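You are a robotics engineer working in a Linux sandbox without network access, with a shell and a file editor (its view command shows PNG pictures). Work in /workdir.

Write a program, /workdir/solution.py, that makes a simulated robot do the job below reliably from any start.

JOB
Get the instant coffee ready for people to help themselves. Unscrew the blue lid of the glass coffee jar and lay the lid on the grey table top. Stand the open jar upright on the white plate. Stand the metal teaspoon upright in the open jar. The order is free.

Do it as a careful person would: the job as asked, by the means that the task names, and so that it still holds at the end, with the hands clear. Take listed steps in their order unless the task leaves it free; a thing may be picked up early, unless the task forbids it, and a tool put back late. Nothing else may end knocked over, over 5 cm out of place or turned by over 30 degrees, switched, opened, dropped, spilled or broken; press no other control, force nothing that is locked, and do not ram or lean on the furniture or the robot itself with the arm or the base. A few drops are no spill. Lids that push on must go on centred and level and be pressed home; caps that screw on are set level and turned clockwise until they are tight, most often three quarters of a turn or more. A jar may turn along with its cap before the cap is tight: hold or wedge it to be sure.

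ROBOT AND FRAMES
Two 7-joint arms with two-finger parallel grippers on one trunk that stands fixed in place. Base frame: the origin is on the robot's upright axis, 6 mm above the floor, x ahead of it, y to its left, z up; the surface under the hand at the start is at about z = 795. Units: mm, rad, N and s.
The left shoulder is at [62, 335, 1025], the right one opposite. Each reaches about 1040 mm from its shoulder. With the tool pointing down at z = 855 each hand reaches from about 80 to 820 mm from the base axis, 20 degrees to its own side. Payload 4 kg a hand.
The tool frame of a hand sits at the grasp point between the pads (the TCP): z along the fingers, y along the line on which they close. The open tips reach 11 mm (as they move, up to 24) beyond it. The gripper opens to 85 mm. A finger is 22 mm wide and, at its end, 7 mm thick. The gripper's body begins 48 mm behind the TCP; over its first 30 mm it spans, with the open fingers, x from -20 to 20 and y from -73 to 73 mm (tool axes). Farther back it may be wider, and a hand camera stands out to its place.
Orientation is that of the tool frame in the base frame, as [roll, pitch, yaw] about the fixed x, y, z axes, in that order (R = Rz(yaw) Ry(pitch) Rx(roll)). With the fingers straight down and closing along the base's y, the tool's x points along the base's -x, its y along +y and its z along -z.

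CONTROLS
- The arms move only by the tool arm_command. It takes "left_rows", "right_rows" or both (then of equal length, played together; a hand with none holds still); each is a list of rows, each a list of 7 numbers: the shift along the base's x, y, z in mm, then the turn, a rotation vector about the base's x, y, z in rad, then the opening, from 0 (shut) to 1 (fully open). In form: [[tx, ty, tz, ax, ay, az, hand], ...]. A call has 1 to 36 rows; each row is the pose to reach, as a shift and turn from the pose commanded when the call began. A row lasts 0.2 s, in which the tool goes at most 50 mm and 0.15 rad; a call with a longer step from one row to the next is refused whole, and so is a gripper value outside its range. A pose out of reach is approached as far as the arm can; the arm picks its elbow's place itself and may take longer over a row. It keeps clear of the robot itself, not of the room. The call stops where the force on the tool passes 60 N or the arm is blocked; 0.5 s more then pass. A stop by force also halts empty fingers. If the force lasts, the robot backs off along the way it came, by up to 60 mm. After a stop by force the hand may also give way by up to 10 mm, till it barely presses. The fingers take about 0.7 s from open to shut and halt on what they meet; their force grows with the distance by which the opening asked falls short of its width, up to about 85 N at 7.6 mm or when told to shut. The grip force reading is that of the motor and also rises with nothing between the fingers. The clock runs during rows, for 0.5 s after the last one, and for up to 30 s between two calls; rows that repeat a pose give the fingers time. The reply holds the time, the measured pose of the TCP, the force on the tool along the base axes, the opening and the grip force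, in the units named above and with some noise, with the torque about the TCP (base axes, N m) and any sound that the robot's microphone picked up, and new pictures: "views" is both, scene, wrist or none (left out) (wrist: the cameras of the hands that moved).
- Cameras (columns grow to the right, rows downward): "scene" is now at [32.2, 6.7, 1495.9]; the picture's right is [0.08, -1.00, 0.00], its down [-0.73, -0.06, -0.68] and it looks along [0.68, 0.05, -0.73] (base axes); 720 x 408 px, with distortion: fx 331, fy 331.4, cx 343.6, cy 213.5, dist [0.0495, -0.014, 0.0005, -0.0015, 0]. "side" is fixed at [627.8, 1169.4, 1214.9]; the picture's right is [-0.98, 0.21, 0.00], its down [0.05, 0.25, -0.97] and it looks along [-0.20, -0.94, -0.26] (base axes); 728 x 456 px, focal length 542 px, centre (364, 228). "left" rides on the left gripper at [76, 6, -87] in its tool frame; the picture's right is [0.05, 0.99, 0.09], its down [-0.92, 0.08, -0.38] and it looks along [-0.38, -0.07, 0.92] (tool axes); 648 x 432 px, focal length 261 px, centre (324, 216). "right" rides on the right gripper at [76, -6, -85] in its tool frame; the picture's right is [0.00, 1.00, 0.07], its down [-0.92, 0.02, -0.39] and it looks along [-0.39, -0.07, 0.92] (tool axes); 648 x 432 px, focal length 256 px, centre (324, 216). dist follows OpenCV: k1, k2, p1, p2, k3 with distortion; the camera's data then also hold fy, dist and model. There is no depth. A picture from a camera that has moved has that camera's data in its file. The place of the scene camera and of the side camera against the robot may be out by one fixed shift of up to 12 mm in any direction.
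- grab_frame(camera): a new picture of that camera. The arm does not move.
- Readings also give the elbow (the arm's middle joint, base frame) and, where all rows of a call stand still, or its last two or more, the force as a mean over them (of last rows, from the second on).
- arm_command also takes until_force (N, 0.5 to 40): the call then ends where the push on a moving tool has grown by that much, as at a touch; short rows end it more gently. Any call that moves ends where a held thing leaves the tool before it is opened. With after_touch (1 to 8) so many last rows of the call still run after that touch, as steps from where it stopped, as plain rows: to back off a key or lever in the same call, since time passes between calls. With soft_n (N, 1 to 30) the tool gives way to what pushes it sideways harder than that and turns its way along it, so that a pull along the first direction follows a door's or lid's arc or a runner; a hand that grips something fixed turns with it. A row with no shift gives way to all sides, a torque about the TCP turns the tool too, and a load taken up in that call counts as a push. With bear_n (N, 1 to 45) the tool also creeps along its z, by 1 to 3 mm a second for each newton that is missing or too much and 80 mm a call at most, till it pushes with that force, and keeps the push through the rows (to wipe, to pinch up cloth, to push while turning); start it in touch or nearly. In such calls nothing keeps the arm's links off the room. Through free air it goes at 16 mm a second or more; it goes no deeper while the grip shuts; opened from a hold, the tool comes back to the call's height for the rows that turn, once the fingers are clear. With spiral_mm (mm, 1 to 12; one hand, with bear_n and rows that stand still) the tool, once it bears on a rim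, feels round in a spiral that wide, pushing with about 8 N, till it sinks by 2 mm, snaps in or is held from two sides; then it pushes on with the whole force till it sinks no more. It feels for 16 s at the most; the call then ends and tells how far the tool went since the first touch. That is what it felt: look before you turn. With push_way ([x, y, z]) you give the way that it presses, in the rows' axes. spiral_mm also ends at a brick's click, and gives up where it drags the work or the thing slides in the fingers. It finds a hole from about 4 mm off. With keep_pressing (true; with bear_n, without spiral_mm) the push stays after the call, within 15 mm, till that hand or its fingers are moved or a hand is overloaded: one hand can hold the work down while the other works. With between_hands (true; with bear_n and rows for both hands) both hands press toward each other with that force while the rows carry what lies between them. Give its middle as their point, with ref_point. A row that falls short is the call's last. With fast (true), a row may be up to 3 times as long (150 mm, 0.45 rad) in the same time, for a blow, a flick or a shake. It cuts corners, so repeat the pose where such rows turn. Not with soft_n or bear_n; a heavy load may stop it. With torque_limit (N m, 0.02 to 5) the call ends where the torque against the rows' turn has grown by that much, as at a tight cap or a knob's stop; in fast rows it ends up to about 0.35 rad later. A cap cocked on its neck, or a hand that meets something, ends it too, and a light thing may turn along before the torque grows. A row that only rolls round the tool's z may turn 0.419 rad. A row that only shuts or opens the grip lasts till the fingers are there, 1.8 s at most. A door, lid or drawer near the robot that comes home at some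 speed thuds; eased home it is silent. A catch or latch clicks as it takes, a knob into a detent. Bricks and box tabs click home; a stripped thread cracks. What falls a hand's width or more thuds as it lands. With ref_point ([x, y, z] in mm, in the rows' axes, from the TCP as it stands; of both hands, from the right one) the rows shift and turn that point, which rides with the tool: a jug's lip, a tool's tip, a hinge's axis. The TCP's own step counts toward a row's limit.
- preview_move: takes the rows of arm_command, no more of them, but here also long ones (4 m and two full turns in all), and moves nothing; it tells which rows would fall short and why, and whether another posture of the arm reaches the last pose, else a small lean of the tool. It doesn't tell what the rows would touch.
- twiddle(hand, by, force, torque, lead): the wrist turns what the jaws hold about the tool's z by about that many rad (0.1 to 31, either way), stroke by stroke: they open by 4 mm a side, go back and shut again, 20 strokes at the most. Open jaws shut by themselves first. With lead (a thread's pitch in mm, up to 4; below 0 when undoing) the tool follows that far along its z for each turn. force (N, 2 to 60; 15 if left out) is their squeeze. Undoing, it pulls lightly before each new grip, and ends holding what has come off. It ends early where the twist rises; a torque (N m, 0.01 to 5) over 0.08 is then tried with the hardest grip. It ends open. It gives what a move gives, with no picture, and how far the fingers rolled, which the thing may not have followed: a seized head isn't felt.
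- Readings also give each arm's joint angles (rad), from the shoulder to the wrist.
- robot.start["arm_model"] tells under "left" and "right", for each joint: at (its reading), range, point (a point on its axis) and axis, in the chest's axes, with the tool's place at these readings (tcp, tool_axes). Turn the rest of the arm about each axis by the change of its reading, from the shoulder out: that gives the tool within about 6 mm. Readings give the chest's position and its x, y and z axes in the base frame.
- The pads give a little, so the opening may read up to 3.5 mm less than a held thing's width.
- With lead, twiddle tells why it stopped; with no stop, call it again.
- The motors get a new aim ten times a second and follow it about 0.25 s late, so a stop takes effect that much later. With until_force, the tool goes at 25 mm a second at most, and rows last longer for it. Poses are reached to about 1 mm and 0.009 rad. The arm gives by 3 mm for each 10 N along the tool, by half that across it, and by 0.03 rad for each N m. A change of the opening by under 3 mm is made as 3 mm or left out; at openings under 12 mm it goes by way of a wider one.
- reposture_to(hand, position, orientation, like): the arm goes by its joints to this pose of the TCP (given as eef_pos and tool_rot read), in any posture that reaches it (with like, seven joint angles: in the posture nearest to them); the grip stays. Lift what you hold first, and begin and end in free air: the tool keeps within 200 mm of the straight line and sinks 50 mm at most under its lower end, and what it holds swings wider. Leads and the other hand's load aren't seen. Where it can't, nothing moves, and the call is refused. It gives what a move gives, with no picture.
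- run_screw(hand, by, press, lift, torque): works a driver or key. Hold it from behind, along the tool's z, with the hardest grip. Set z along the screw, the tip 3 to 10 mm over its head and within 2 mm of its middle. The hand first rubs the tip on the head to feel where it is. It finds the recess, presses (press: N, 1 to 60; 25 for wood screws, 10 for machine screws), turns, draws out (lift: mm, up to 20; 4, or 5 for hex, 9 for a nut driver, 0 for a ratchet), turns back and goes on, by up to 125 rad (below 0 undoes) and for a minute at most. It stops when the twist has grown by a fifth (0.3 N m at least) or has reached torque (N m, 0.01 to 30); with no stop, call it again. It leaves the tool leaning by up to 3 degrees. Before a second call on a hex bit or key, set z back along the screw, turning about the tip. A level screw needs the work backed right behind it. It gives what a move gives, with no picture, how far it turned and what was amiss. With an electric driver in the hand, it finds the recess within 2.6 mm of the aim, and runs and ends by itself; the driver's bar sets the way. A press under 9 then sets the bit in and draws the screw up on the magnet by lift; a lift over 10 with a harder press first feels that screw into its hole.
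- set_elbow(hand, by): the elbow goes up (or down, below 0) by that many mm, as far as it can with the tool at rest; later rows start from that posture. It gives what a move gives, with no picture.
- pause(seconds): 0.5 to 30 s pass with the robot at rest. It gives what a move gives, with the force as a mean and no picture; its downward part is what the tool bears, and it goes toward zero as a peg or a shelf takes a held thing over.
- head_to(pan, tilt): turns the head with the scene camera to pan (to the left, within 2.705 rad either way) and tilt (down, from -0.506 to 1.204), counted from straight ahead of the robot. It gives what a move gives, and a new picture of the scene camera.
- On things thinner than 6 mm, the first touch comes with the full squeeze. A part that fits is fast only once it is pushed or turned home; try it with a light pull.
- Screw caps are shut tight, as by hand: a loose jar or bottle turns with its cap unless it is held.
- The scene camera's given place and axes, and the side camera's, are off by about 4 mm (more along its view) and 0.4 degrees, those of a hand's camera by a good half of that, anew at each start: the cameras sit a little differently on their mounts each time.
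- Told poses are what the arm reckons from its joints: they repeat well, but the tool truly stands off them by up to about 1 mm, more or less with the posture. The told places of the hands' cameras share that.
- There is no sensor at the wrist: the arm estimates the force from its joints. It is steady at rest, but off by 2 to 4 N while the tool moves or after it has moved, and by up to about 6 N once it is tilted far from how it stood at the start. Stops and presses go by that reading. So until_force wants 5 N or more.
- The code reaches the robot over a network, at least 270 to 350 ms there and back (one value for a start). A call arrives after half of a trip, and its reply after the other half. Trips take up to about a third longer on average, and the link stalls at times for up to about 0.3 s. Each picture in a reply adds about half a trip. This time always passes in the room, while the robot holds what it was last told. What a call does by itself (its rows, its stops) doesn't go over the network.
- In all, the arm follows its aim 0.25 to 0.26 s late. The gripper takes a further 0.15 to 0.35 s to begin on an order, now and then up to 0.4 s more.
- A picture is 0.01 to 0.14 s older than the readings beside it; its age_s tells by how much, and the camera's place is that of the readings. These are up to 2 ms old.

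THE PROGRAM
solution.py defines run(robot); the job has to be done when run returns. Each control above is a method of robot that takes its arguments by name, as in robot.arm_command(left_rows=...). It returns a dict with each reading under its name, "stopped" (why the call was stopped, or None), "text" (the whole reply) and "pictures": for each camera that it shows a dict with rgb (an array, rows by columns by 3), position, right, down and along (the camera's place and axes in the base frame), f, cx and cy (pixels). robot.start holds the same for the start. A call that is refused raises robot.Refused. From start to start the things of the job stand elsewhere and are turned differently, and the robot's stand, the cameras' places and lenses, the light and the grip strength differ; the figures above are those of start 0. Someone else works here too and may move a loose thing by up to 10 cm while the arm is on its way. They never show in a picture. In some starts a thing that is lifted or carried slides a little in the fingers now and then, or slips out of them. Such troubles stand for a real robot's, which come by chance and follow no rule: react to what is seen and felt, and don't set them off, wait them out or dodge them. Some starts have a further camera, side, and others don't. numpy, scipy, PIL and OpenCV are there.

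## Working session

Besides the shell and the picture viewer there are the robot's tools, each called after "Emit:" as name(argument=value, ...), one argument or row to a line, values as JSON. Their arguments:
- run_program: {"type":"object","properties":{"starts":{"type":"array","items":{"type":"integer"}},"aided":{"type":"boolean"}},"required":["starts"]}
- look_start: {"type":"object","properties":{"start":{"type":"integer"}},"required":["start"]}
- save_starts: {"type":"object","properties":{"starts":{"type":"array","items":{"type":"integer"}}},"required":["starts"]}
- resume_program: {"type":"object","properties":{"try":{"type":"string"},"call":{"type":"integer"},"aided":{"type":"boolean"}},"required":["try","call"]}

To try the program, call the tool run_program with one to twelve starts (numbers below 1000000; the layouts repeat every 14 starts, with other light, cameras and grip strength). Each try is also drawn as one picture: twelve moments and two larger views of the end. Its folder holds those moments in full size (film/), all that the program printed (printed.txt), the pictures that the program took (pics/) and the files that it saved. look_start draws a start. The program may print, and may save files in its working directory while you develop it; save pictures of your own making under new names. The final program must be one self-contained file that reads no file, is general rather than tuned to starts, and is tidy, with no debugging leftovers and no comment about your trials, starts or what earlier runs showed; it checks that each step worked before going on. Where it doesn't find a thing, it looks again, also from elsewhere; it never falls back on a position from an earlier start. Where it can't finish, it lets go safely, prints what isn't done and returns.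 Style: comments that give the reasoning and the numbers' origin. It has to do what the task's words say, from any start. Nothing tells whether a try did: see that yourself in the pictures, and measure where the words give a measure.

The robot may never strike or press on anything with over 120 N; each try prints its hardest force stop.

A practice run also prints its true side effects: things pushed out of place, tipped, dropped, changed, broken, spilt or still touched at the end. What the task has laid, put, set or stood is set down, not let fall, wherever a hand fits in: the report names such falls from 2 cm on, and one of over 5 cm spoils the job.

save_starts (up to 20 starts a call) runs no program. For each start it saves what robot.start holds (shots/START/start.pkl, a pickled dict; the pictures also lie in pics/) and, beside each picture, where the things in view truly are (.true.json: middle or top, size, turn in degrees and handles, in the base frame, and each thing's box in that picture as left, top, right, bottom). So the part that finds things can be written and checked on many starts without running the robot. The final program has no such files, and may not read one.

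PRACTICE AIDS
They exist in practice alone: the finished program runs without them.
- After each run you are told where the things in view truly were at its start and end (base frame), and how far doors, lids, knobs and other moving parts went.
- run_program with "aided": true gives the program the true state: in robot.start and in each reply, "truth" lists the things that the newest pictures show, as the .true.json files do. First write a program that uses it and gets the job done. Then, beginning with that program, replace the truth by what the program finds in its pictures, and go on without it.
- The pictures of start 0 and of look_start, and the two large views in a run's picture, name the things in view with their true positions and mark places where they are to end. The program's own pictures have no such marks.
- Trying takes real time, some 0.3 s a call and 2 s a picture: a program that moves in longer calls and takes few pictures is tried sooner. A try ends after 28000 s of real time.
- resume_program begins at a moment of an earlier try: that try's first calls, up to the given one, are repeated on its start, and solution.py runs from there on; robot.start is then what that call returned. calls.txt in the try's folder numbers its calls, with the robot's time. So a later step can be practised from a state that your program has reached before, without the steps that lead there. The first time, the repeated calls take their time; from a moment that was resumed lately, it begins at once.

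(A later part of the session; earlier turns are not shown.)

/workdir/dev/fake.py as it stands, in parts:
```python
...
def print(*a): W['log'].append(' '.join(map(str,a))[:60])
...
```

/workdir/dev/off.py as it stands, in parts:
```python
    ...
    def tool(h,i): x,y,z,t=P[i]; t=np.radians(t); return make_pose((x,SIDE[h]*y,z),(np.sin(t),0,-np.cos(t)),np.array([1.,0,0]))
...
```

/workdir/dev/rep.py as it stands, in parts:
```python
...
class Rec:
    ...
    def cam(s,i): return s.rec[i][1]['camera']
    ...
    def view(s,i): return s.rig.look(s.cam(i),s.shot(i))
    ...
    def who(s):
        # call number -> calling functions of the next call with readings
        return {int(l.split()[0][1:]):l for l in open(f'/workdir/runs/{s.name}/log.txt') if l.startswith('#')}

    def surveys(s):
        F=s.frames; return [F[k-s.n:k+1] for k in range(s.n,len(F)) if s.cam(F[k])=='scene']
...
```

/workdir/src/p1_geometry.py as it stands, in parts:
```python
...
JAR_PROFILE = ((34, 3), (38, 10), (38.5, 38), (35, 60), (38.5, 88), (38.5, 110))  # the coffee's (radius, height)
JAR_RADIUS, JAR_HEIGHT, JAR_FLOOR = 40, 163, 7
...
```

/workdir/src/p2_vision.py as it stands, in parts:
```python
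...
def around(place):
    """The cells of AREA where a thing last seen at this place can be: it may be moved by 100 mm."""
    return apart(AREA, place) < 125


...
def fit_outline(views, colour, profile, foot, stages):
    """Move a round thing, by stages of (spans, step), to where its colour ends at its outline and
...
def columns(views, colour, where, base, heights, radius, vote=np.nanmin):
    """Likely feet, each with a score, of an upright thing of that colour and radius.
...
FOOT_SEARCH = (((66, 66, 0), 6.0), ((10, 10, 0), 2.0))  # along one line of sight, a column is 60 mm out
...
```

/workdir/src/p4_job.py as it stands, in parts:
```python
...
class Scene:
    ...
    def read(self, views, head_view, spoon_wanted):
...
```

```bash
cd /workdir && tail -c +26001 src/p4_job.py; cat dev/rep.py; cat lg.sh; cat dev/mkset.py; ls; ls runs 2>/dev/null | tail -30
```

```text
pth, 1)), mouth))
    if rig.arms[hand].follow(poses) is None:
        return None
    along = poses[-1][:3, :3] @ spoon_in_tool[:3, 0]
    return poses + [shift(20 * along) @ poses[-1]]


def handover(rig, scene, giver, spoon_in_tool, angle, margin):
    """Poses for the giving hand (offer, away) and the taking hand (ready, grip); or None.

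    With the spoon slanting, bowl down, both hands can come from above and meet low over the table.
    """
    taker = OTHER[giver]
    if angle is None:
        return None
    taking_hand = placed(spoon_in_tool @ handle_grip(angle, SIDE[taker]), np.vstack(hand_parts(BITE_OPENING)))
    if cKDTree(taking_hand).query(np.vstack(hand_parts(PINCH_OPENING)))[0].min() < margin:
        return None
    for height, slope, swing, x, y in itertools.product((45, 130, 220), (0.8, 1.1, 0.5), (0, 0.5, -0.5),
                                                        (500, 420, 580), (0, 120, -120)):
        toward = heading(SIDE[taker] * np.pi / 2 + swing)
        along = -toward * np.cos(slope) - UP * np.sin(slope)
        middle = (x, y, scene.table + height + np.sin(slope) * SPOON_LENGTH / 2)
        spoon = make_pose(middle, UP * np.cos(slope) - toward * np.sin(slope), along)
        offer, grip = spoon @ np.linalg.inv(spoon_in_tool), spoon @ handle_grip(angle, SIDE[taker])
        giving, taking = [offer, backed(offer, 100)], [backed(grip, 100), grip]
        if (rig.gap(placed(spoon, SHAPES["spoon"]), ("table",)) > 35 and
                rig.feasible(giver, giving, BITE_OPENING, 35) and rig.feasible(taker, taking, BITE_OPENING, 35)):
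            return giving, taking
    return None


def grip_angle(rig, scene, hand):
    """The least angle between fingers and handle with which the hand reaches into the jar; or None."""
    return next((angle for angle in (0, 0.1, 0.2, 0.3, 0.4)
                 if insertion(rig, hand, scene.jar + 8 * rig.outward(hand, scene.jar),
                              np.linalg.inv(handle_grip(angle, SIDE[hand])))), None)


def pinches(rig, scene, hand):
    """Ways to pick the spoon up, as (lean, poses from above down), the most upright first."""
    floor = scene.spoon[2, 3]
    under = ("table", "plate") if floor > scene.table + 1 else ("table",)
    for lean, distance in itertools.product(np.arange(0, 0.56, 0.05), PINCHES):
        spot = placed(scene.spoon, (distance - SPOON_LENGTH / 2, 0, 0))
        across = bearing(rig.outward(hand, spot)) + np.pi / 2
        grips = [turn(-lean * heading(across + aside), spot)
                 @ backed(make_pose(spot, -UP, facing * scene.spoon[:3, 0]), tip_reach(PINCH_OPENING))
                 for facing in (1, -1) for aside in np.arange(8 if lean else 1) * np.pi / 4]
        for grip in sorted(grips, key=lambda grip: rig.strain(hand, [grip])):
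            lowest = placed(grip, np.vstack(hand_parts(PINCH_OPENING)))[:, 2].min()
            grip = shift((floor - lowest) * UP) @ grip  # a leaning hand lands on a corner
            poses = [rig.above(hand, grip, 90), shift(20 * UP) @ grip, grip]
            if rig.feasible(hand, poses, PINCH_OPENING, 4, under) and rig.feasible(hand, poses[:1], FULL_OPENING, 15):
                yield lean, poses


def best_pinch(rig, scene, hand):
    """Effort and poses of the hand's best way to pick the spoon up: if it can be, one to pass it on from."""
    angle, fallback = grip_angle(rig, scene, OTHER[hand]), (np.inf, None)
    for lean, poses in pinches(rig, scene, hand):
        if handover(rig, scene, hand, np.linalg.inv(poses[-1]) @ scene.spoon, angle, 14):
            return lean + angle, poses
        fallback = min(fallback, (lean + np.pi, poses), key=lambda option: option[0])
    return fallback


def reach_spoon(rig, scene):
    """Bring the better placed hand over the spoon. Gives the hand and the poses down to the pinch."""
    effort, hand = min((best_pinch(rig, scene, hand)[0], hand) for hand in SIDE)
    if not np.isfinite(effort):
        raise Setback("no hand can get at the spoon")

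    def plan():
        return best_pinch(rig, scene, hand)[1]

    def see():  # from here the spoon scores 0.07 to 0.2, and print and edges up to 0.05
        spot = scene.spoon[:3, 3]
        found = find_spoons([rig.look(hand)], around(spot) & (scene.inside > 0), scene.ground)
        return next((pose for pose, score in found if score > (0.04 if apart(pose[:3, 3], spot) < 10 else 0.06)), None)

    rig.travel(OTHER[hand], stand_pose(OTHER[hand], STANDS[-1]))
    return hand, close_in(rig, scene, hand, "spoon", plan, see)


def pick_spoon(rig, scene):
    for scene.spoon in scene.spoons:
        try:
            hand, (over, near, _) = reach_spoon(rig, scene)
            break
        except Setback as setback:
            print("Setback:", setback)
    else:
        raise Setback("the spoon was not picked up")
    rig.grip(hand, PINCH_OPENING)
    rig.travel(hand, over)
    rig.move(hand, between(over, near, 4)[2:3], 25.0)
    if rig.move(hand, [near], 4.0, TOUCH_FORCE) or not rig.feel(hand, -36 * UP):
        raise Setback("the fingers did not find the table beside the spoon")
    rig.move(hand, [shift(2 * UP) @ rig.tool(hand)])  # by that much the arm gave at the touch
    rig.take(hand, "spoon", scene.spoon)
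    rig.move(hand, [near, over], 20.0)


def fetch_spoon(rig, scene, hand):
    """Lay the spoon down where the hand that is farther from the jar can pinch it from straight above."""
    shoulder = max((arm.shoulder for arm in rig.arms.values()), key=lambda shoulder: apart(scene.jar, shoulder))
    place, facing = rig.held(hand)[:3, 3], bearing(rig.held(hand)[:, 0])
    costs = apart(AREA, place) + 5 * np.maximum(0, apart(AREA, shoulder) - 680) + 5 * np.maximum(0, 30 - scene.room)
    costs[(scene.inside < 90) | (apart(AREA, place) < 50)] = np.inf
    for _, foot, radius, _ in rig.obstacles[1:]:
        costs[apart(AREA, foot) < radius + SPOON_LENGTH / 2 + 10] = np.inf
    for spot, yaw in itertools.product(cheapest(costs), sorted(np.arange(-3, 3, 0.5), key=abs)):
        spoon = shift(spot + scene.table * UP) @ turn((facing + yaw) * UP)
        grip = spoon @ np.linalg.inv(rig.loads[hand][1])
        over, near = rig.above(hand, grip, 90), shift(20 * UP) @ grip
        if rig.feasible(hand, [over, near, grip], PINCH_OPENING, 15):
            rig.travel(hand, over)
            if not rig.move(hand, [near], 4.0, TOUCH_FORCE):
                rig.feel(hand, -36 * UP)
            rig.release(hand, PINCH_OPENING)
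            rig.move(hand, [near, over], 20.0)
            return
    raise Setback("there is no room to lay the spoon down")


def pass_spoon(rig, giver, giving, taking):
    taker, (offer, away), (ready, grip) = OTHER[giver], giving, taking
    rig.travel(giver, offer)
    rig.grip(taker, BITE_OPENING)
    rig.travel(taker, ready)
    rig.move(taker, [backed(grip, BITE + 15)], 25.0)
    if rig.move(taker, [grip], 5.0, TOUCH_FORCE):
        raise Setback("the fingers met the handle's end")
    rig.take(taker, "spoon", rig.held(giver))
    rig.release(giver, BITE_OPENING)
    rig.move(giver, [away], 20.0)
    rig.travel(giver, stand_pose(giver, STANDS[-1]))


def sight_spoon(rig, hand):
    """The spoon may have swung or slid between the pads, so the other hand looks at its face."""
    other, spoon = OTHER[hand], rig.held(hand)

    def see(view):
        swings = [turn(angle * UP, ((BITE - SPOON_LENGTH) / 2, 0, 0)) for angle in np.arange(-0.6, 0.61, 0.15)]
        fits = [fit_spoon([view], spoon @ swing) for swing in swings]
        note("held", [(np.linalg.solve(spoon, pose)[:2, 3], score) for pose, score in fits])
        pose, score = max(fits, key=lambda fit: fit[1])
        return pose if score > 0.1 else None

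    face = spoon[:3, 2] * np.sign(spoon[:3, 2] @ -rig.outward(other, spoon[:3, 3]))
    seen = watch(rig, other, spoon[:3, 3], bearing(face), (0.6, 0.35, 0.9), (200, 280, 360), see)
    if seen is not None:
        rig.loads[hand] = ("spoon", np.linalg.inv(rig.tool(hand)) @ seen)
        note("held at", seen[:3, 3], "was", spoon[:3, 3])


def lower_spoon(rig, scene, hand, poses):
    if rig.move(hand, poses[1:2], 4.0, TOUCH_FORCE):
        raise Setback("the spoon met the jar's rim")
    sight_jar(rig, scene, hand)
    scene.spoon_in_jar = True  # with its bowl in the mouth, it can slip nowhere else
    # A touch near the end is the jar's floor. Before that it is the coffee, which gets a second push.
    for _ in range(2):
        below = [pose for pose in poses[2:] if pose[2, 3] < rig.tool(hand)[2, 3]]
        if not rig.move(hand, below, 4.0, 5) or rig.tool(hand)[2, 3] < poses[-1][2, 3] + 25:
            rig.release(hand, 10)  # wider than 16 mm, the fingers would press on the neck
            return
    raise Setback("the spoon did not go down into the jar")


def stand_spoon(rig, scene, hand):
    def plan():
        poses = insertion(rig, hand, scene.jar, rig.loads[hand][1]) if rig.holder("spoon") else None
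        if poses is None:
            raise Setback("the spoon cannot be brought over the jar")
        return poses

    rig.travel(hand, plan()[0])
    sight_spoon(rig, hand)
    sight_jar(rig, scene, hand)
    poses = plan()
    rig.move(hand, poses[:1], 10.0)
    try:
        lower_spoon(rig, scene, hand, poses)
    finally:  # out by the same way, with the spoon if it is still held
        scene.spoon_in_jar &= not rig.holder("spoon")
        rig.move(hand, [pose for pose in poses[:0:-1] if pose[2, 3] > rig.tool(hand)[2, 3]] + poses[:1], 8.0)


def serve_spoon(rig, scene):
    if not rig.holder("spoon"):
        pick_spoon(rig, scene)
    hand = rig.holder("spoon")
    if hand and rig.loads[hand][1][2, 0] < 0.7:  # it lies across the fingers, not along them
        poses = handover(rig, scene, hand, rig.loads[hand][1], grip_angle(rig, scene, OTHER[hand]), 8)
        if poses is None:
            fetch_spoon(rig, scene, hand)
            return
        pass_spoon(rig, hand, *poses)
    if not rig.holder("spoon"):
        raise Setback("the spoon has slipped out")
    stand_spoon(rig, scene, rig.holder("spoon"))


# ---------------------------------------------------------------------------------------------
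# The job
# ---------------------------------------------------------------------------------------------

ROUNDS = 16
TRIES = 6  # for each step


def clear_hands(rig, scene):
    """From any state to the hands at rest. The jar is set down; a lid or spoon stays in hand."""
    hands = sorted(SIDE, key=lambda hand: -rig.tool(hand)[2, 3])  # the upper one first
    for hand in hands:
        if rig.holder("jar") == hand:
            set_jar_down(rig, scene, hand, scene.table)
            rig.release(hand)
        elif hand not in rig.loads and rig.asked[hand] == 0:
            rig.release(hand, FULL_OPENING if rig.width(hand) > 40 else rig.width(hand) + 10)
        if scene.table is not None:
            scene.publish()
        if min(rig.gap(np.vstack(rig.parts(hand)[:-1])), rig.arm_gap(hand, [rig.angles(hand)])) < 30:
            way_out = (rig.leaning(hand, backed(rig.tool(hand), distance), 0.3) for distance in (80, 60, 40, 20))
            rig.move(hand, [next((pose for pose in way_out if pose is not None), rig.tool(hand))], 15.0)
    for hand in hands:
        rig.travel(hand, stand_pose(hand, STANDS[-1]))
        if hand not in rig.loads and rig.width(hand) < FULL_OPENING - 1:
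            rig.release(hand)


def missing_steps(rig, scene):
    """What is not done, each with its step, or with None where the step cannot be begun.
    A thing that is still in hand is dealt with first."""
    found = scene.jar is not None and scene.plate is not None
    opened = found and not scene.jar_shut()
    served = opened and scene.jar_on_plate(WELL_PLAY)
    steps = (
        ("lid", "the lid was not laid on the table top", scene.lid_on_table(), opened and scene.lid is not None, move_lid),
        ("jar", "the jar does not stand open on the plate", served, found, serve_jar),
        ("spoon", "the spoon was not stood in the jar", scene.spoon_in_jar, served and scene.spoons, serve_spoon))
    return {text: step if opened and rig.holder(name) or ready and not rig.loads else None
            for name, text, done, ready, step in steps if not done}


def put_down_loads(rig, scene):
    """On giving up: lower whatever is still in hand until it touches, and let go there."""
    for hand in list(rig.loads):
        rest = rig.tool(hand)
        rig.move(hand, [shift((scene.table - rest[2, 3]) * UP) @ rest], 5.0, TOUCH_FORCE)
        rig.release(hand)
        rig.move(hand, [rest])


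def run(robot):
    rig = Rig(robot)
    scene = Scene(rig)
    rig.call("head_to", pan=0.0, tilt=0.95)  # the whole table is then in the head's picture
    missing, tried = {"the table could not be surveyed": None}, []
    for round_number in range(ROUNDS):
        try:
            clear_hands(rig, scene)
            scene.survey(not scene.spoon_in_jar and not rig.holder("spoon"))
            note("survey", scene)
            missing = missing_steps(rig, scene)
            if not missing:
                print("Done: the lid lies on the table, and the jar stands on the plate with the spoon in it.")
                return
            step = next((step for step in missing.values() if step and tried.count(step) < TRIES), None)
            tried.append(step)
            if round_number == ROUNDS - 1 or tried[-len(ELSEWHERE):] == [None] * len(ELSEWHERE):
                break  # no round is left to check a step, or no survey from any stand has shown a way on
            if step:
                step(rig, scene)
        except (Setback, robot.Refused) as setback:
            print("Setback:", setback)
    for last_resort in (put_down_loads, clear_hands):
        try:
            last_resort(rig, scene)
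        except (Setback, robot.Refused) as setback:
            print("Setback:", setback)
    print("Not done:", "; ".join(missing))
# replay helpers: views of a recorded try
import pickle,glob,time,sys,os
OFFLINE=True
exec(open('/workdir/dev/off.py').read())
class Rec:
    def __init__(s,name):
        s.name=name; s.rec=pickle.load(open(f'/workdir/runs/{name}/rec.pkl','rb')); s.start=s.rec[0][2]; s.rig=Rig(s)
        s.frames=[i for i,r in enumerate(s.rec) if r[0]=='grab_frame']
        s.n=[s.cam(i) for i in s.frames].index('scene')
        for h in SIDE:
            sh=[s.shot(i) for i in s.frames[:s.n] if s.cam(i)==h]
            s.rig.camera_error[h]=camera_error([(a,c) for a,b,c in sh])
    def cam(s,i): return s.rec[i][1]['camera']
    def state(s,i): return next(r[2] for r in s.rec[i::-1] if isinstance(r[2],dict) and 'time_s' in r[2] and 'left_eef_pos' in r[2])
    def pic(s,i):
        p=dict(s.rec[i][2]['pictures'][s.cam(i)]); p['rgb']=cv2.imdecode(np.frombuffer(p['rgb'],np.uint8),1); return p
    def grab_frame(s,camera): return {'pictures':{camera:s.pic(s.i)}}
    def shot(s,i): s.i=i; s.rig.state=s.state(i); return s.rig.shoot(s.cam(i))
    def view(s,i): return s.rig.look(s.cam(i),s.shot(i))
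    def truth(s,i):
        T={}
        for r in s.rec[:i+1]:
            if isinstance(r[2],dict):
                for t in r[2].get('truth') or []: T[t['name']]=t
        return T
    def foot(s,i,name):
        t=s.truth(i)[{'jar':'coffee jar','plate':'side plate','spoon':'teaspoon'}.get(name,name)]; return np.array(t['centre'][:2]+[t['foot_top_z'][0]])
    def who(s):
        # call number -> calling functions of the next call with readings
        return {int(l.split()[0][1:]):l for l in open(f'/workdir/runs/{s.name}/log.txt') if l.startswith('#')}

    def surveys(s):
        F=s.frames; return [F[k-s.n:k+1] for k in range(s.n,len(F)) if s.cam(F[k])=='scene']
    def crop(s,i,c,rad=110,n=300,marks=(),mask=False):
        V=s.view(i); im=s.pic(i)['rgb']; p=V.project(c)
        if not np.isfinite(p).all(): return np.zeros((n,n,3),np.uint8)
        if mask: m=np.isnan(V.grey); im[m]=im[m]//2+np.array([0,60,0],np.uint8)
        k=n/2/(rad*V.focal[0]/((c-V.origin)@V.axes[2]))
        o=cv2.warpAffine(im,np.array([[k,0,n/2-k*p[0]],[0,k,n/2-k*p[1]]]),(n,n),flags=cv2.INTER_CUBIC)
        for pts,col in marks:
            for q in (V.project(pts)-p)*k+n/2:
                if np.isfinite(q).all(): cv2.circle(o,tuple(np.round(q).astype(int)),0,col,-1)
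        cv2.putText(o,f'{s.name[-7:]} {i}',(2,10),0,.35,(255,255,0)); return o
def save(rows,f='/tmp/a.png'): cv2.imwrite(f,np.vstack([np.hstack(r) for r in rows])[...,::-1])
#!/bin/sh
# lg.sh run from to : compact log between call numbers
awk -v a=$2 -v b=$3 '/^#/{n=substr($1,2)+0} n>=a&&n<=b' /workdir/runs/$1/log.txt | grep -v "survey/travel" | sed -E 's/ q \[[^]]*\]//; s/the force on the tool changed.*/force/; s/; the commanded pose.*//; s/stopped //; s/grab_frame \{.camera.: /pic /; s/\.00//g; s/  +/ /g; s/\[ /[/g; s/serve_[a-z]*\///' | cut -c1-${4:-170}
exec(open('/workdir/dev/rep.py').read())
def slim(v):
    for k in ('light','blue','green','coffee_or_label','busy'): delattr(v,k)
    v.grey=v.grey.astype(np.float16); return v
def tspoon(R,i):
    t=R.truth(i)['teaspoon']; return np.array(t['centre']),np.radians(t['yaw']),t['tilt']
os.makedirs('/workdir/dev/set',exist_ok=True)
for name in sys.argv[1:]:
    R=Rec(name); W=R.who(); D=[]; L=open(f'/workdir/runs/{name}/log.txt').read().split('\n')
    z=float(next(l for l in L if l.startswith('SURVEY')).split()[2]); ins=None; seen=[]
    for S in R.surveys():
        i=S[-1]; t=tspoon(R,i); key=tuple(np.round(t[0]/30)) if t[0][2]<z+40 else 0
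        if key in seen or name<'017': continue
        seen.append(key); V=[R.view(k) for k in S]; H=V.pop()
        if ins is None: ins=find_table_top(V,H,z,480*heading(0))>10
        mug=find_mug(V+[H],ins,z)
        for v in V: v.hide([SHAPES[n]+R.foot(i,n) for n in ('jar','lid')]+[placed(mug,SHAPES['mug'])])
        D.append(dict(kind='S',name=name,i=i,V=[slim(v) for v in V],where=ins,z=z,t=t))
    for i in R.frames:
        w=W.get(i-1,'')
        if '_spoon/close_in' in w and 'stand_spoon' not in w:
            D.append(dict(kind='C',name=name,i=i,V=[slim(R.view(i))],where=apart(AREA,R.rig.tool(R.cam(i))[:3,3])<160,z=z,t=tspoon(R,i)))
        if 'sight_spoon' in w:
            v=R.view(i); h=OTHER[R.cam(i)]; k=max(k for k in W if k<i and 'pass_spoon/take' in W[k]); T=R.rig.tool(h)
            R.rig.state=R.state(k); a=np.arcsin(np.clip(R.rig.tool(h)[:3,2]@R.rig.tool(OTHER[h])[:3,1],-1,1))
            g=min((T@np.linalg.inv(handle_grip(b,SIDE[h])) for b in (0,.1,.2,.3,.4)),key=lambda g:np.linalg.norm(placed(g,(0,0,7))-tspoon(R,i)[0]))
            D.append(dict(kind='H',name=name,i=i,V=[slim(v)],g=g,t=tspoon(R,i)))
        if 'lower_spoon' in w:
            v=R.view(i); J=R.foot(i,'jar')
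            print(name,i,[f'{(f-J)[:2]} {s:.2f}' for f,s in columns([v],'busy',around(J),z+6,(20,50,80,110,140),JAR_RADIUS)[:2]])
    pickle.dump(D,open(f'/workdir/dev/set/{name}.pkl','wb'))
__pycache__
dev
ed.py
lg.sh
mk.sh
mont.py
pics
runs
shots
show.py
solution.py
src
src_016
start0
sv.py
011_start2
011_start3
011_start4
011_start5
011_start6
011_start7
011_start8
011_start9
012_start0
012_start3
013_start0
013_start3
014_start0
015_start0
016_start20
016_start21
016_start22
016_start23
016_start24
016_start25
016_start26
016_start27
017_start20
017_start25
017_start28
017_start29
017_start30
017_start31
017_start32
017_start33
```

```bash
cd /workdir && cat dev/off.py && cat > dev/t_ab.py <<'EOF'
exec(open('/workdir/dev/rep.py').read())
import io
def note(*a): pass
for name in sys.argv[1:]:
    R=Rec(name); W=R.who(); L=open(f'/workdir/runs/{name}/log.txt').read().split('\n')
    S=set(sum(R.surveys(),[]))
    for i in R.frames:
        if i in S: continue
        k=next(n for n,l in enumerate(L) if l.startswith(f'#{i} '))
        if not L[k+1].startswith('jar'): 
            continue
        v=R.view(i); J=R.foot(i,'jar'); T=R.rig.tool(R.cam(i))
        kind='side' if abs(T[2,2])<.4 else 'top%d'%(T[2,3]-J[2])
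        out=[]
        for foot, filled in columns([v], "coffee_or_label", around(J), J[2], (20, 45, 70, 95), JAR_RADIUS)[:2]:
            foot, outline = fit_outline([v], "coffee_or_label", JAR_PROFILE, foot, FOOT_SEARCH)
            out.append(f'{np.round((foot-J)[:2])} o{outline:.2f} f{filled:.2f}')
        cl=[f'{np.round((f-J)[:2])} {s:.2f}' for f,s in columns([v],'busy',around(J),J[2],(20,50,80,110,140),JAR_RADIUS)[:2]]
        print(name[-2:],i,kind,out,'CLEAR',cl)
EOF
python dev/t_ab.py 017_start20 017_start25 017_start28 017_start29 017_start30 017_start31 017_start32 017_start33 | tr -d "'" | sed 's/\. / /g; s/\.\]/]/g'
```

```text
import pickle,glob,time,sys,os
for f in sorted(glob.glob('/workdir/src/p[0-9]*.py')): exec(compile(open(f).read(),f,'exec'))
np.set_printoptions(precision=1,suppress=True,linewidth=200)
def survey_data(s,use=(0,1,2)):
    st=pickle.load(open(f'/workdir/shots/{s}/start.pkl','rb')); arms={h:Arm(st,h) for h in SIDE}
    sh=[pickle.load(open(f,'rb')) for f in sorted(glob.glob(f'/workdir/runs/011_start{s}/shot*.pkl'))]
    th={t['name']:t for r in sh for t in r['truth']}
    P=[(400,340,1200,12),(520,140,1200,16),(640,340,1180,25)]; V=[]; err={}
    def tool(h,i): x,y,z,t=P[i]; t=np.radians(t); return make_pose((x,SIDE[h]*y,z),(np.sin(t),0,-np.cos(t)),np.array([1.,0,0]))
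    def cam(c): return make_pose(c['position'],c['along'],np.array(c['right']))
    def real(h,c):
        T=shift(st[h+'_eef_pos']); T[:3,:3]=Rotation.from_euler('xyz',st[h+'_tool_rot']).as_matrix()
        return cam(c)@np.linalg.inv(cam(st['pictures'][h]))@T
    for j,h in enumerate(SIDE):
        err[h]=camera_error([(sh[2*i+j]['pictures'][h],real(h,sh[2*i+j]['pictures'][h])) for i in use])
    for i in use:
        scr=[p for h in SIDE for p in arms[h].parts(arms[h].solve(tool(h,i)),hand_parts(85))]
        for j,h in enumerate(SIDE):
            c=sh[2*i+j]['pictures'][h]; V.append(View(c,[p for k,p in enumerate(scr) if k not in(11*j+7,11*j+8)],tool(h,i)[:3,:3]@err[h]))
    return V,View(sh[6]['pictures']['scene'],scr),th,err

VERB=False
def _f(x):
    if isinstance(x,(float,np.floating)): return '%.2f'%x
    if isinstance(x,(list,tuple)): return '('+' '.join(map(_f,x))+')'
    return str(x)
def note(*a):
    if VERB: print('   note',*map(_f,a))
def tfoot(t): return np.array(t['centre'][:2]+[t['foot_top_z'][0]])
20 22 side [[0 0] o0.71 f0.31, [0 0] o0.71 f0.31] CLEAR [[-23  39] 0.31, [113 -49] 0.17]
20 24 side [[ 0 -0] o0.65 f0.38] CLEAR [[-15  27] 0.25, [  9 -93] 0.16]
20 125 top323 [[0 2] o0.80 f0.76] CLEAR [[2 1] 0.48]
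20 128 top270 [[-8  2] o0.42 f0.43] CLEAR [[2 1] 0.70]
20 153 top328 [[-7  0] o0.40 f0.50] CLEAR [[-2  1] 0.71]
20 156 top272 [[-9  2] o0.44 f0.46] CLEAR [[2 1] 0.67]
25 22 side [[-1  2] o0.66 f0.43, [189 -38] o0.33 f0.09] CLEAR [[-19  33] 0.31, [109  61] 0.11]
25 24 side [[-0  2] o0.66 f0.47] CLEAR [[-15  21] 0.24, [-119  -11] 0.08]
25 98 top330 [[-6 -1] o0.51 f0.74, [ 60 -24] o0.10 f0.04] CLEAR [[4 0] 0.49, [112 -40] 0.05]
25 101 top271 [[-12  -2] o0.45 f0.38, [54 14] o0.12 f0.04] CLEAR [[0 0] 0.70, [120 -12] 0.04]
28 22 side [[0 2] o0.49 f0.43, [84 -8] o0.21 f0.03] CLEAR [[-20  32] 0.26, [  16 -120] 0.15]
28 24 side [[ 4 25] o0.38 f0.48] CLEAR [[-12  28] 0.22, [  16 -120] 0.12]
28 45 side [[1 2] o0.49 f0.43, [87 -9] o0.22 f0.03] CLEAR [[-20  32] 0.26, [  16 -120] 0.15]
28 47 side [[ 4 26] o0.38 f0.48] CLEAR [[-12  24] 0.22, [  20 -120] 0.12]
28 120 top329 [[-6  0] o0.60 f0.78] CLEAR [[-1 -2] 0.43, [ -41 -118] 0.02]
28 123 top262 [[-17   1] o0.38 f0.38] CLEAR [[-1 -2] 0.66, [ -25 -122] 0.03]
28 152 top320 [[-8  0] o0.44 f0.42] CLEAR [[-1 -2] 0.68, [ 99 -66] 0.03]
28 155 top261 [[-21   0] o0.35 f0.37] CLEAR [[-1 -2] 0.66, [ -25 -122] 0.03]
29 22 side [[-2 -1] o0.74 f0.35, [41 30] o0.23 f0.03] CLEAR [[-15  41] 0.35, [ 77 -83] 0.15]
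29 24 side [[-2 -0] o0.68 f0.38] CLEAR [[-7 25] 0.31, [ -39 -115] 0.12]
29 93 top331 [[1 0] o0.60 f0.74, [57  6] o0.13 f0.04] CLEAR [[1 1] 0.59]
29 96 top265 [[-19  -1] o0.52 f0.41, [30 27] o0.18 f0.05] CLEAR [[1 1] 0.68]
29 121 top326 [[-10   0] o0.52 f0.48, [26 12] o0.23 f0.05] CLEAR [[-3  1] 0.71, [73 93] 0.03]
29 124 top266 [[-10   2] o0.30 f0.46, [ 22 -19] o0.19 f0.05] CLEAR [[-3  1] 0.69]
29 148 top325 [[-11   1] o0.48 f0.47, [35 -2] o0.22 f0.05] CLEAR [[1 1] 0.71, [77 93] 0.03]
29 151 top267 [[-17  -1] o0.52 f0.46, [38 -3] o0.17 f0.05] CLEAR [[1 1] 0.68]
30 23 side [[-2 -0] o0.73 f0.36, [-1 -1] o0.73 f0.32] CLEAR [[-17  44] 0.32, [ -9 -88] 0.13]
30 25 side [[-0 -2] o0.71 f0.40] CLEAR [[-17  40] 0.25, [103 -52] 0.16]
30 94 top328 [[ 1 -0] o0.68 f0.75, [11  2] o0.38 f0.03] CLEAR [[3 0] 0.53]
30 97 top267 [[-12  -0] o0.49 f0.43, [10 -0] o0.28 f0.04] CLEAR [[3 0] 0.70, [ 95 -76] 0.03]
31 22 side [[ 0 12] o0.59 f0.59, [-122  -82] o0.14 f0.06] CLEAR [[ 60 109] 0.17, [  4 -47] 0.17]
31 24 side [[-0  9] o0.54 f0.57, [-58  54] o0.16 f0.09] CLEAR [[  0 -35] 0.12, [-52  77] 0.11]
31 91 top333 [[1 3] o0.36 f0.55, [-146  -40] o0.22 f0.32] CLEAR [[-1  1] 0.38, [-65 -27] 0.30]
31 115 top333 [[-14  -4] o0.39 f0.55, [-144  -34] o0.25 f0.31] CLEAR [[-1  1] 0.38, [-65 -31] 0.30]
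31 118 top272 [[-122   78] o0.21 f0.35, [-122   79] o0.21 f0.27] CLEAR [[-1  1] 0.65, [-73 101] 0.12]
32 23 side [[-2 -2] o0.41 f0.35, [-7 -2] o0.21 f0.04] CLEAR [[-28 -54] 0.22, [68 22] 0.16]
32 45 side [[-2 -2] o0.41 f0.35, [-54 -20] o0.21 f0.04] CLEAR [[-28 -54] 0.22, [68 22] 0.15]
32 47 side [[ 8 10] o0.44 f0.43] CLEAR [[-8 -6] 0.21, [ 0 82] 0.10]
32 114 top328 [[-2  1] o0.61 f0.75, [-48 170] o0.28 f0.30] CLEAR [[0 0] 0.56, [-28 120] 0.16]
32 117 top269 [[-14   2] o0.51 f0.47, [-40 170] o0.25 f0.34] CLEAR [[0 0] 0.70, [-24 120] 0.14]
33 22 side [[ 1 -0] o0.56 f0.47, [-38 -56] o0.19 f0.15] CLEAR [[  2 -38] 0.29, [-42 102] 0.14]
33 24 side [[1 5] o0.53 f0.49, [-182   56] o0.23 f0.31] CLEAR [[  2 -26] 0.25, [-66 106] 0.14]
33 90 top329 [[2 2] o0.53 f0.67] CLEAR [[4 2] 0.54, [120  30] 0.09]
33 93 top264 [[-18  -5] o0.46 f0.33, [-166  122] o0.29 f0.04] CLEAR [[0 2] 0.66, [120  22] 0.05]
33 118 top324 [[-14  -1] o0.41 f0.36, [-168  122] o0.34 f0.04] CLEAR [[0 2] 0.69, [120  26] 0.09]
33 121 top272 [[-21  -5] o0.46 f0.31, [-166  121] o0.31 f0.02] CLEAR [[0 2] 0.65, [120  18] 0.04]
```

```bash
cd /workdir && grep -n "TRUTH teaspoon" runs/017_start25/log.txt | tail -8; ./lg.sh 017_start25 100 165 200 | grep -v "^jar\|^rim\|^mug\|^lid\|^clear\|pic " | cut -c1-210; sed -n 120,130p runs/017_start25/calls.txt | cut -c1-120
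```

```text
205:   TRUTH teaspoon (245.00 230.00 802.00) -32.00 156
207:   TRUTH teaspoon (244.00 229.00 802.00) -32.00 151
246:   TRUTH teaspoon (246.00 231.00 804.00) -24.00 177
326:   TRUTH teaspoon (246.00 231.00 805.00) -26.00 176
328:   TRUTH teaspoon (247.00 237.00 802.00) -25.00 174
330:   TRUTH teaspoon (248.00 236.00 805.00) -26.00 176
369:   TRUTH teaspoon (248.00 239.00 801.00) -12.00 173
371:   TRUTH teaspoon (249.00 239.00 805.00) -12.00 176
#100 t310 stand_spoon/lower_spoon/move L [619.6 462.4 1074.4] F [-3.3 -0.8 0.8] w 2.80 38.50 
 TRUTH teaspoon (621 457 1005) 0 90
#102 t313 stand_spoon/move L [619.6 462.8 1133.4] F [-3.5 -2. -0.8] w 2.80 38.40 
 TRUTH teaspoon (622 457 1064) 1 90
#103 t317 clear_hands/travel R [490.6 -448.3 1194.3] F [0.6 -1.8 -0.4] w 40 0 
#104 t319 clear_hands/release/grip R [490.5 -448.6 1194.7] F [0.2 -1.4 0.6] w 85.20 0 
#105 t322 clear_hands/travel L [490.8 448.5 1195.2] F [-1.5 -0.4 0.4] w 2.80 38.50 
 TRUTH teaspoon (520 442 1132) -2 90
 TRUTH teaspoon (245 230 802) -34 151
#107 t328 clear_hands/release/grip L [378.6 206.1 1189.2] F [-1. -1.7 -1.1] w 10 0 
#108 t331 clear_hands/travel L [490.8 449. 1194.6] F [-3.3 -1. -2.2] w 10 0 
#109 t334 clear_hands/release/grip L [490.8 448.6 1194.8] F [-3.4 -1.1 -2.2] w 85.20 0.10 
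spoons (([250.1 223.5] -33.22 0.60) ([190.5 125.8] 90.27 0.57) ([433.3 500.1] 92.06 0.44))
SURVEY z 795.50 jar [630. 464. 801.5] err [0. 4. -1.5]; lid [300.5 -90.5 794.8] err [0.5 -0.5 -1.2]; plate [628. 460. 795.5] err [1. 0. -0.5]; spoon [250.1 223.5 795.5] err [5.1 -6.5 14.5] dyaw 1; mug
#127 t376 reach_spoon/close_in/travel R [258.8 219.5 912.6] F [0.3 -1.4 1.6] w 85.20 0.20 
spoons (([245.5 231.3] -27.49 0.75) ([183.5 177.5] 90.36 0.32) ([173.4 282.2] 92.51 0.29))
CLOSE spoon [245.5 231.3 795.5] err [0.5 1.3 14.5] dyaw 7
#129 t380 pick_spoon/grip R [259.2 219.3 912.8] F [0.3 -1.4 1.6] w 22 0 
#130 t390 pick_spoon/travel R [255.7 227.6 912.6] F [-1.2 -2.1 1.6] w 22 0.10 
#131 t391 pick_spoon/move R [257. 226.5 860.5] F [-0.5 -0.8 0.9] w 22 0.10 
#132 t393 pick_spoon/move R [256.1 226.6 842. ] F [-1.3 -1.3 1.7] w 22 0.10 
#133 t396 pick_spoon/feel/move R [257. 227.2 823.5] F [-0.5 -0.5 1.4] w 22 0 STOP in row 13 (right hand): force
#134 t397 pick_spoon/move R [256.3 226.7 825.7] F [0.1 -2. 0.3] w 22 0.10 
#135 t399 pick_spoon/take/grip R [256.5 226.8 825.8] F [0.1 -2. 0.3] w 0 35.30 
 TRUTH teaspoon (245 230 802) -32 156
#136 t400 clear_hands/release/grip R [256.5 226.8 825.8] F [0. -1.9 0.2] w 10 0 
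 TRUTH teaspoon (244 229 802) -32 151
#137 t402 clear_hands/move R [274.9 219.6 902.4] F [0.3 -1. 1.1] w 10 0.10 
#138 t409 clear_hands/travel R [490.3 -448.8 1194.8] F [1. -0.8 1.5] w 10 0.10 
#139 t411 clear_hands/release/grip R [490.6 -448.5 1194.8] F [1. -0.8 1.5] w 85.20 0.10 
spoons (([247.7 226.3] -29.64 0.68) ([190.7 128.1] 89.91 0.59) ([433.6 497.8] 93.49 0.37))
SURVEY z 795.50 jar [630. 464. 801.5] err [0. 4. -1.5]; lid [300.5 -90.5 794.8] err [0.5 -0.5 -1.2]; plate [628. 460. 795.5] err [1. 0. -0.5]; spoon [247.7 226.3 795.5] err [3.7 -2.7 14.5] dyaw 2; mug
#157 t457 reach_spoon/close_in/travel R [245.7 228.8 913. ] F [0.7 -1.3 0.6] w 85.20 0 
spoons (([246.5 232.9] -31.43 0.58) ([185.6 277.1] -81.49 0.30) ([196.1 162.4] -81.49 0.28))
CLOSE spoon [246.5 232.9 795.5] err [2.5 3.9 14.5] dyaw 1
#159 t461 pick_spoon/grip R [245.8 228.7 912.9] F [0.8 -1.4 0.7] w 21.60 0.10 
#160 t462 pick_spoon/travel R [256.6 228.9 913.5] F [-0.3 -1.3 2.5] w 21.60 0.10 
#161 t464 pick_spoon/move R [257.6 227.1 860. ] F [0.4 0.2 1.4] w 21.60 0 
#162 t465 pick_spoon/move R [256.8 227.5 842.3] F [-1.7 -0.5 2.6] w 21.60 0 
#163 t469 pick_spoon/feel/move R [257.4 228.7 823.2] F [-0.4 -1.8 2.2] w 21.60 0.10 STOP in row 13 (right hand): force
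#164 t470 pick_spoon/move R [256.1 228.3 825.3] F [-0.9 -1.7 1.7] w 21.60 0.10 
#165 t472 pick_spoon/take/grip R [257.3 228.1 825.5] F [-0.5 -1.3 1.6] w 0 34.30 
 TRUTH teaspoon (246 231 804) -24 177
120 354.1 s grab_frame
121 354.7 s grab_frame
122 357.7 s reposture_to
123 360.5 s reposture_to
124 360.8 s grab_frame
125 361.4 s grab_frame
126 362.3 s grab_frame
127 375.6 s reposture_to
128 375.9 s grab_frame
129 379.8 s arm_command
130 389.6 s reposture_to
```

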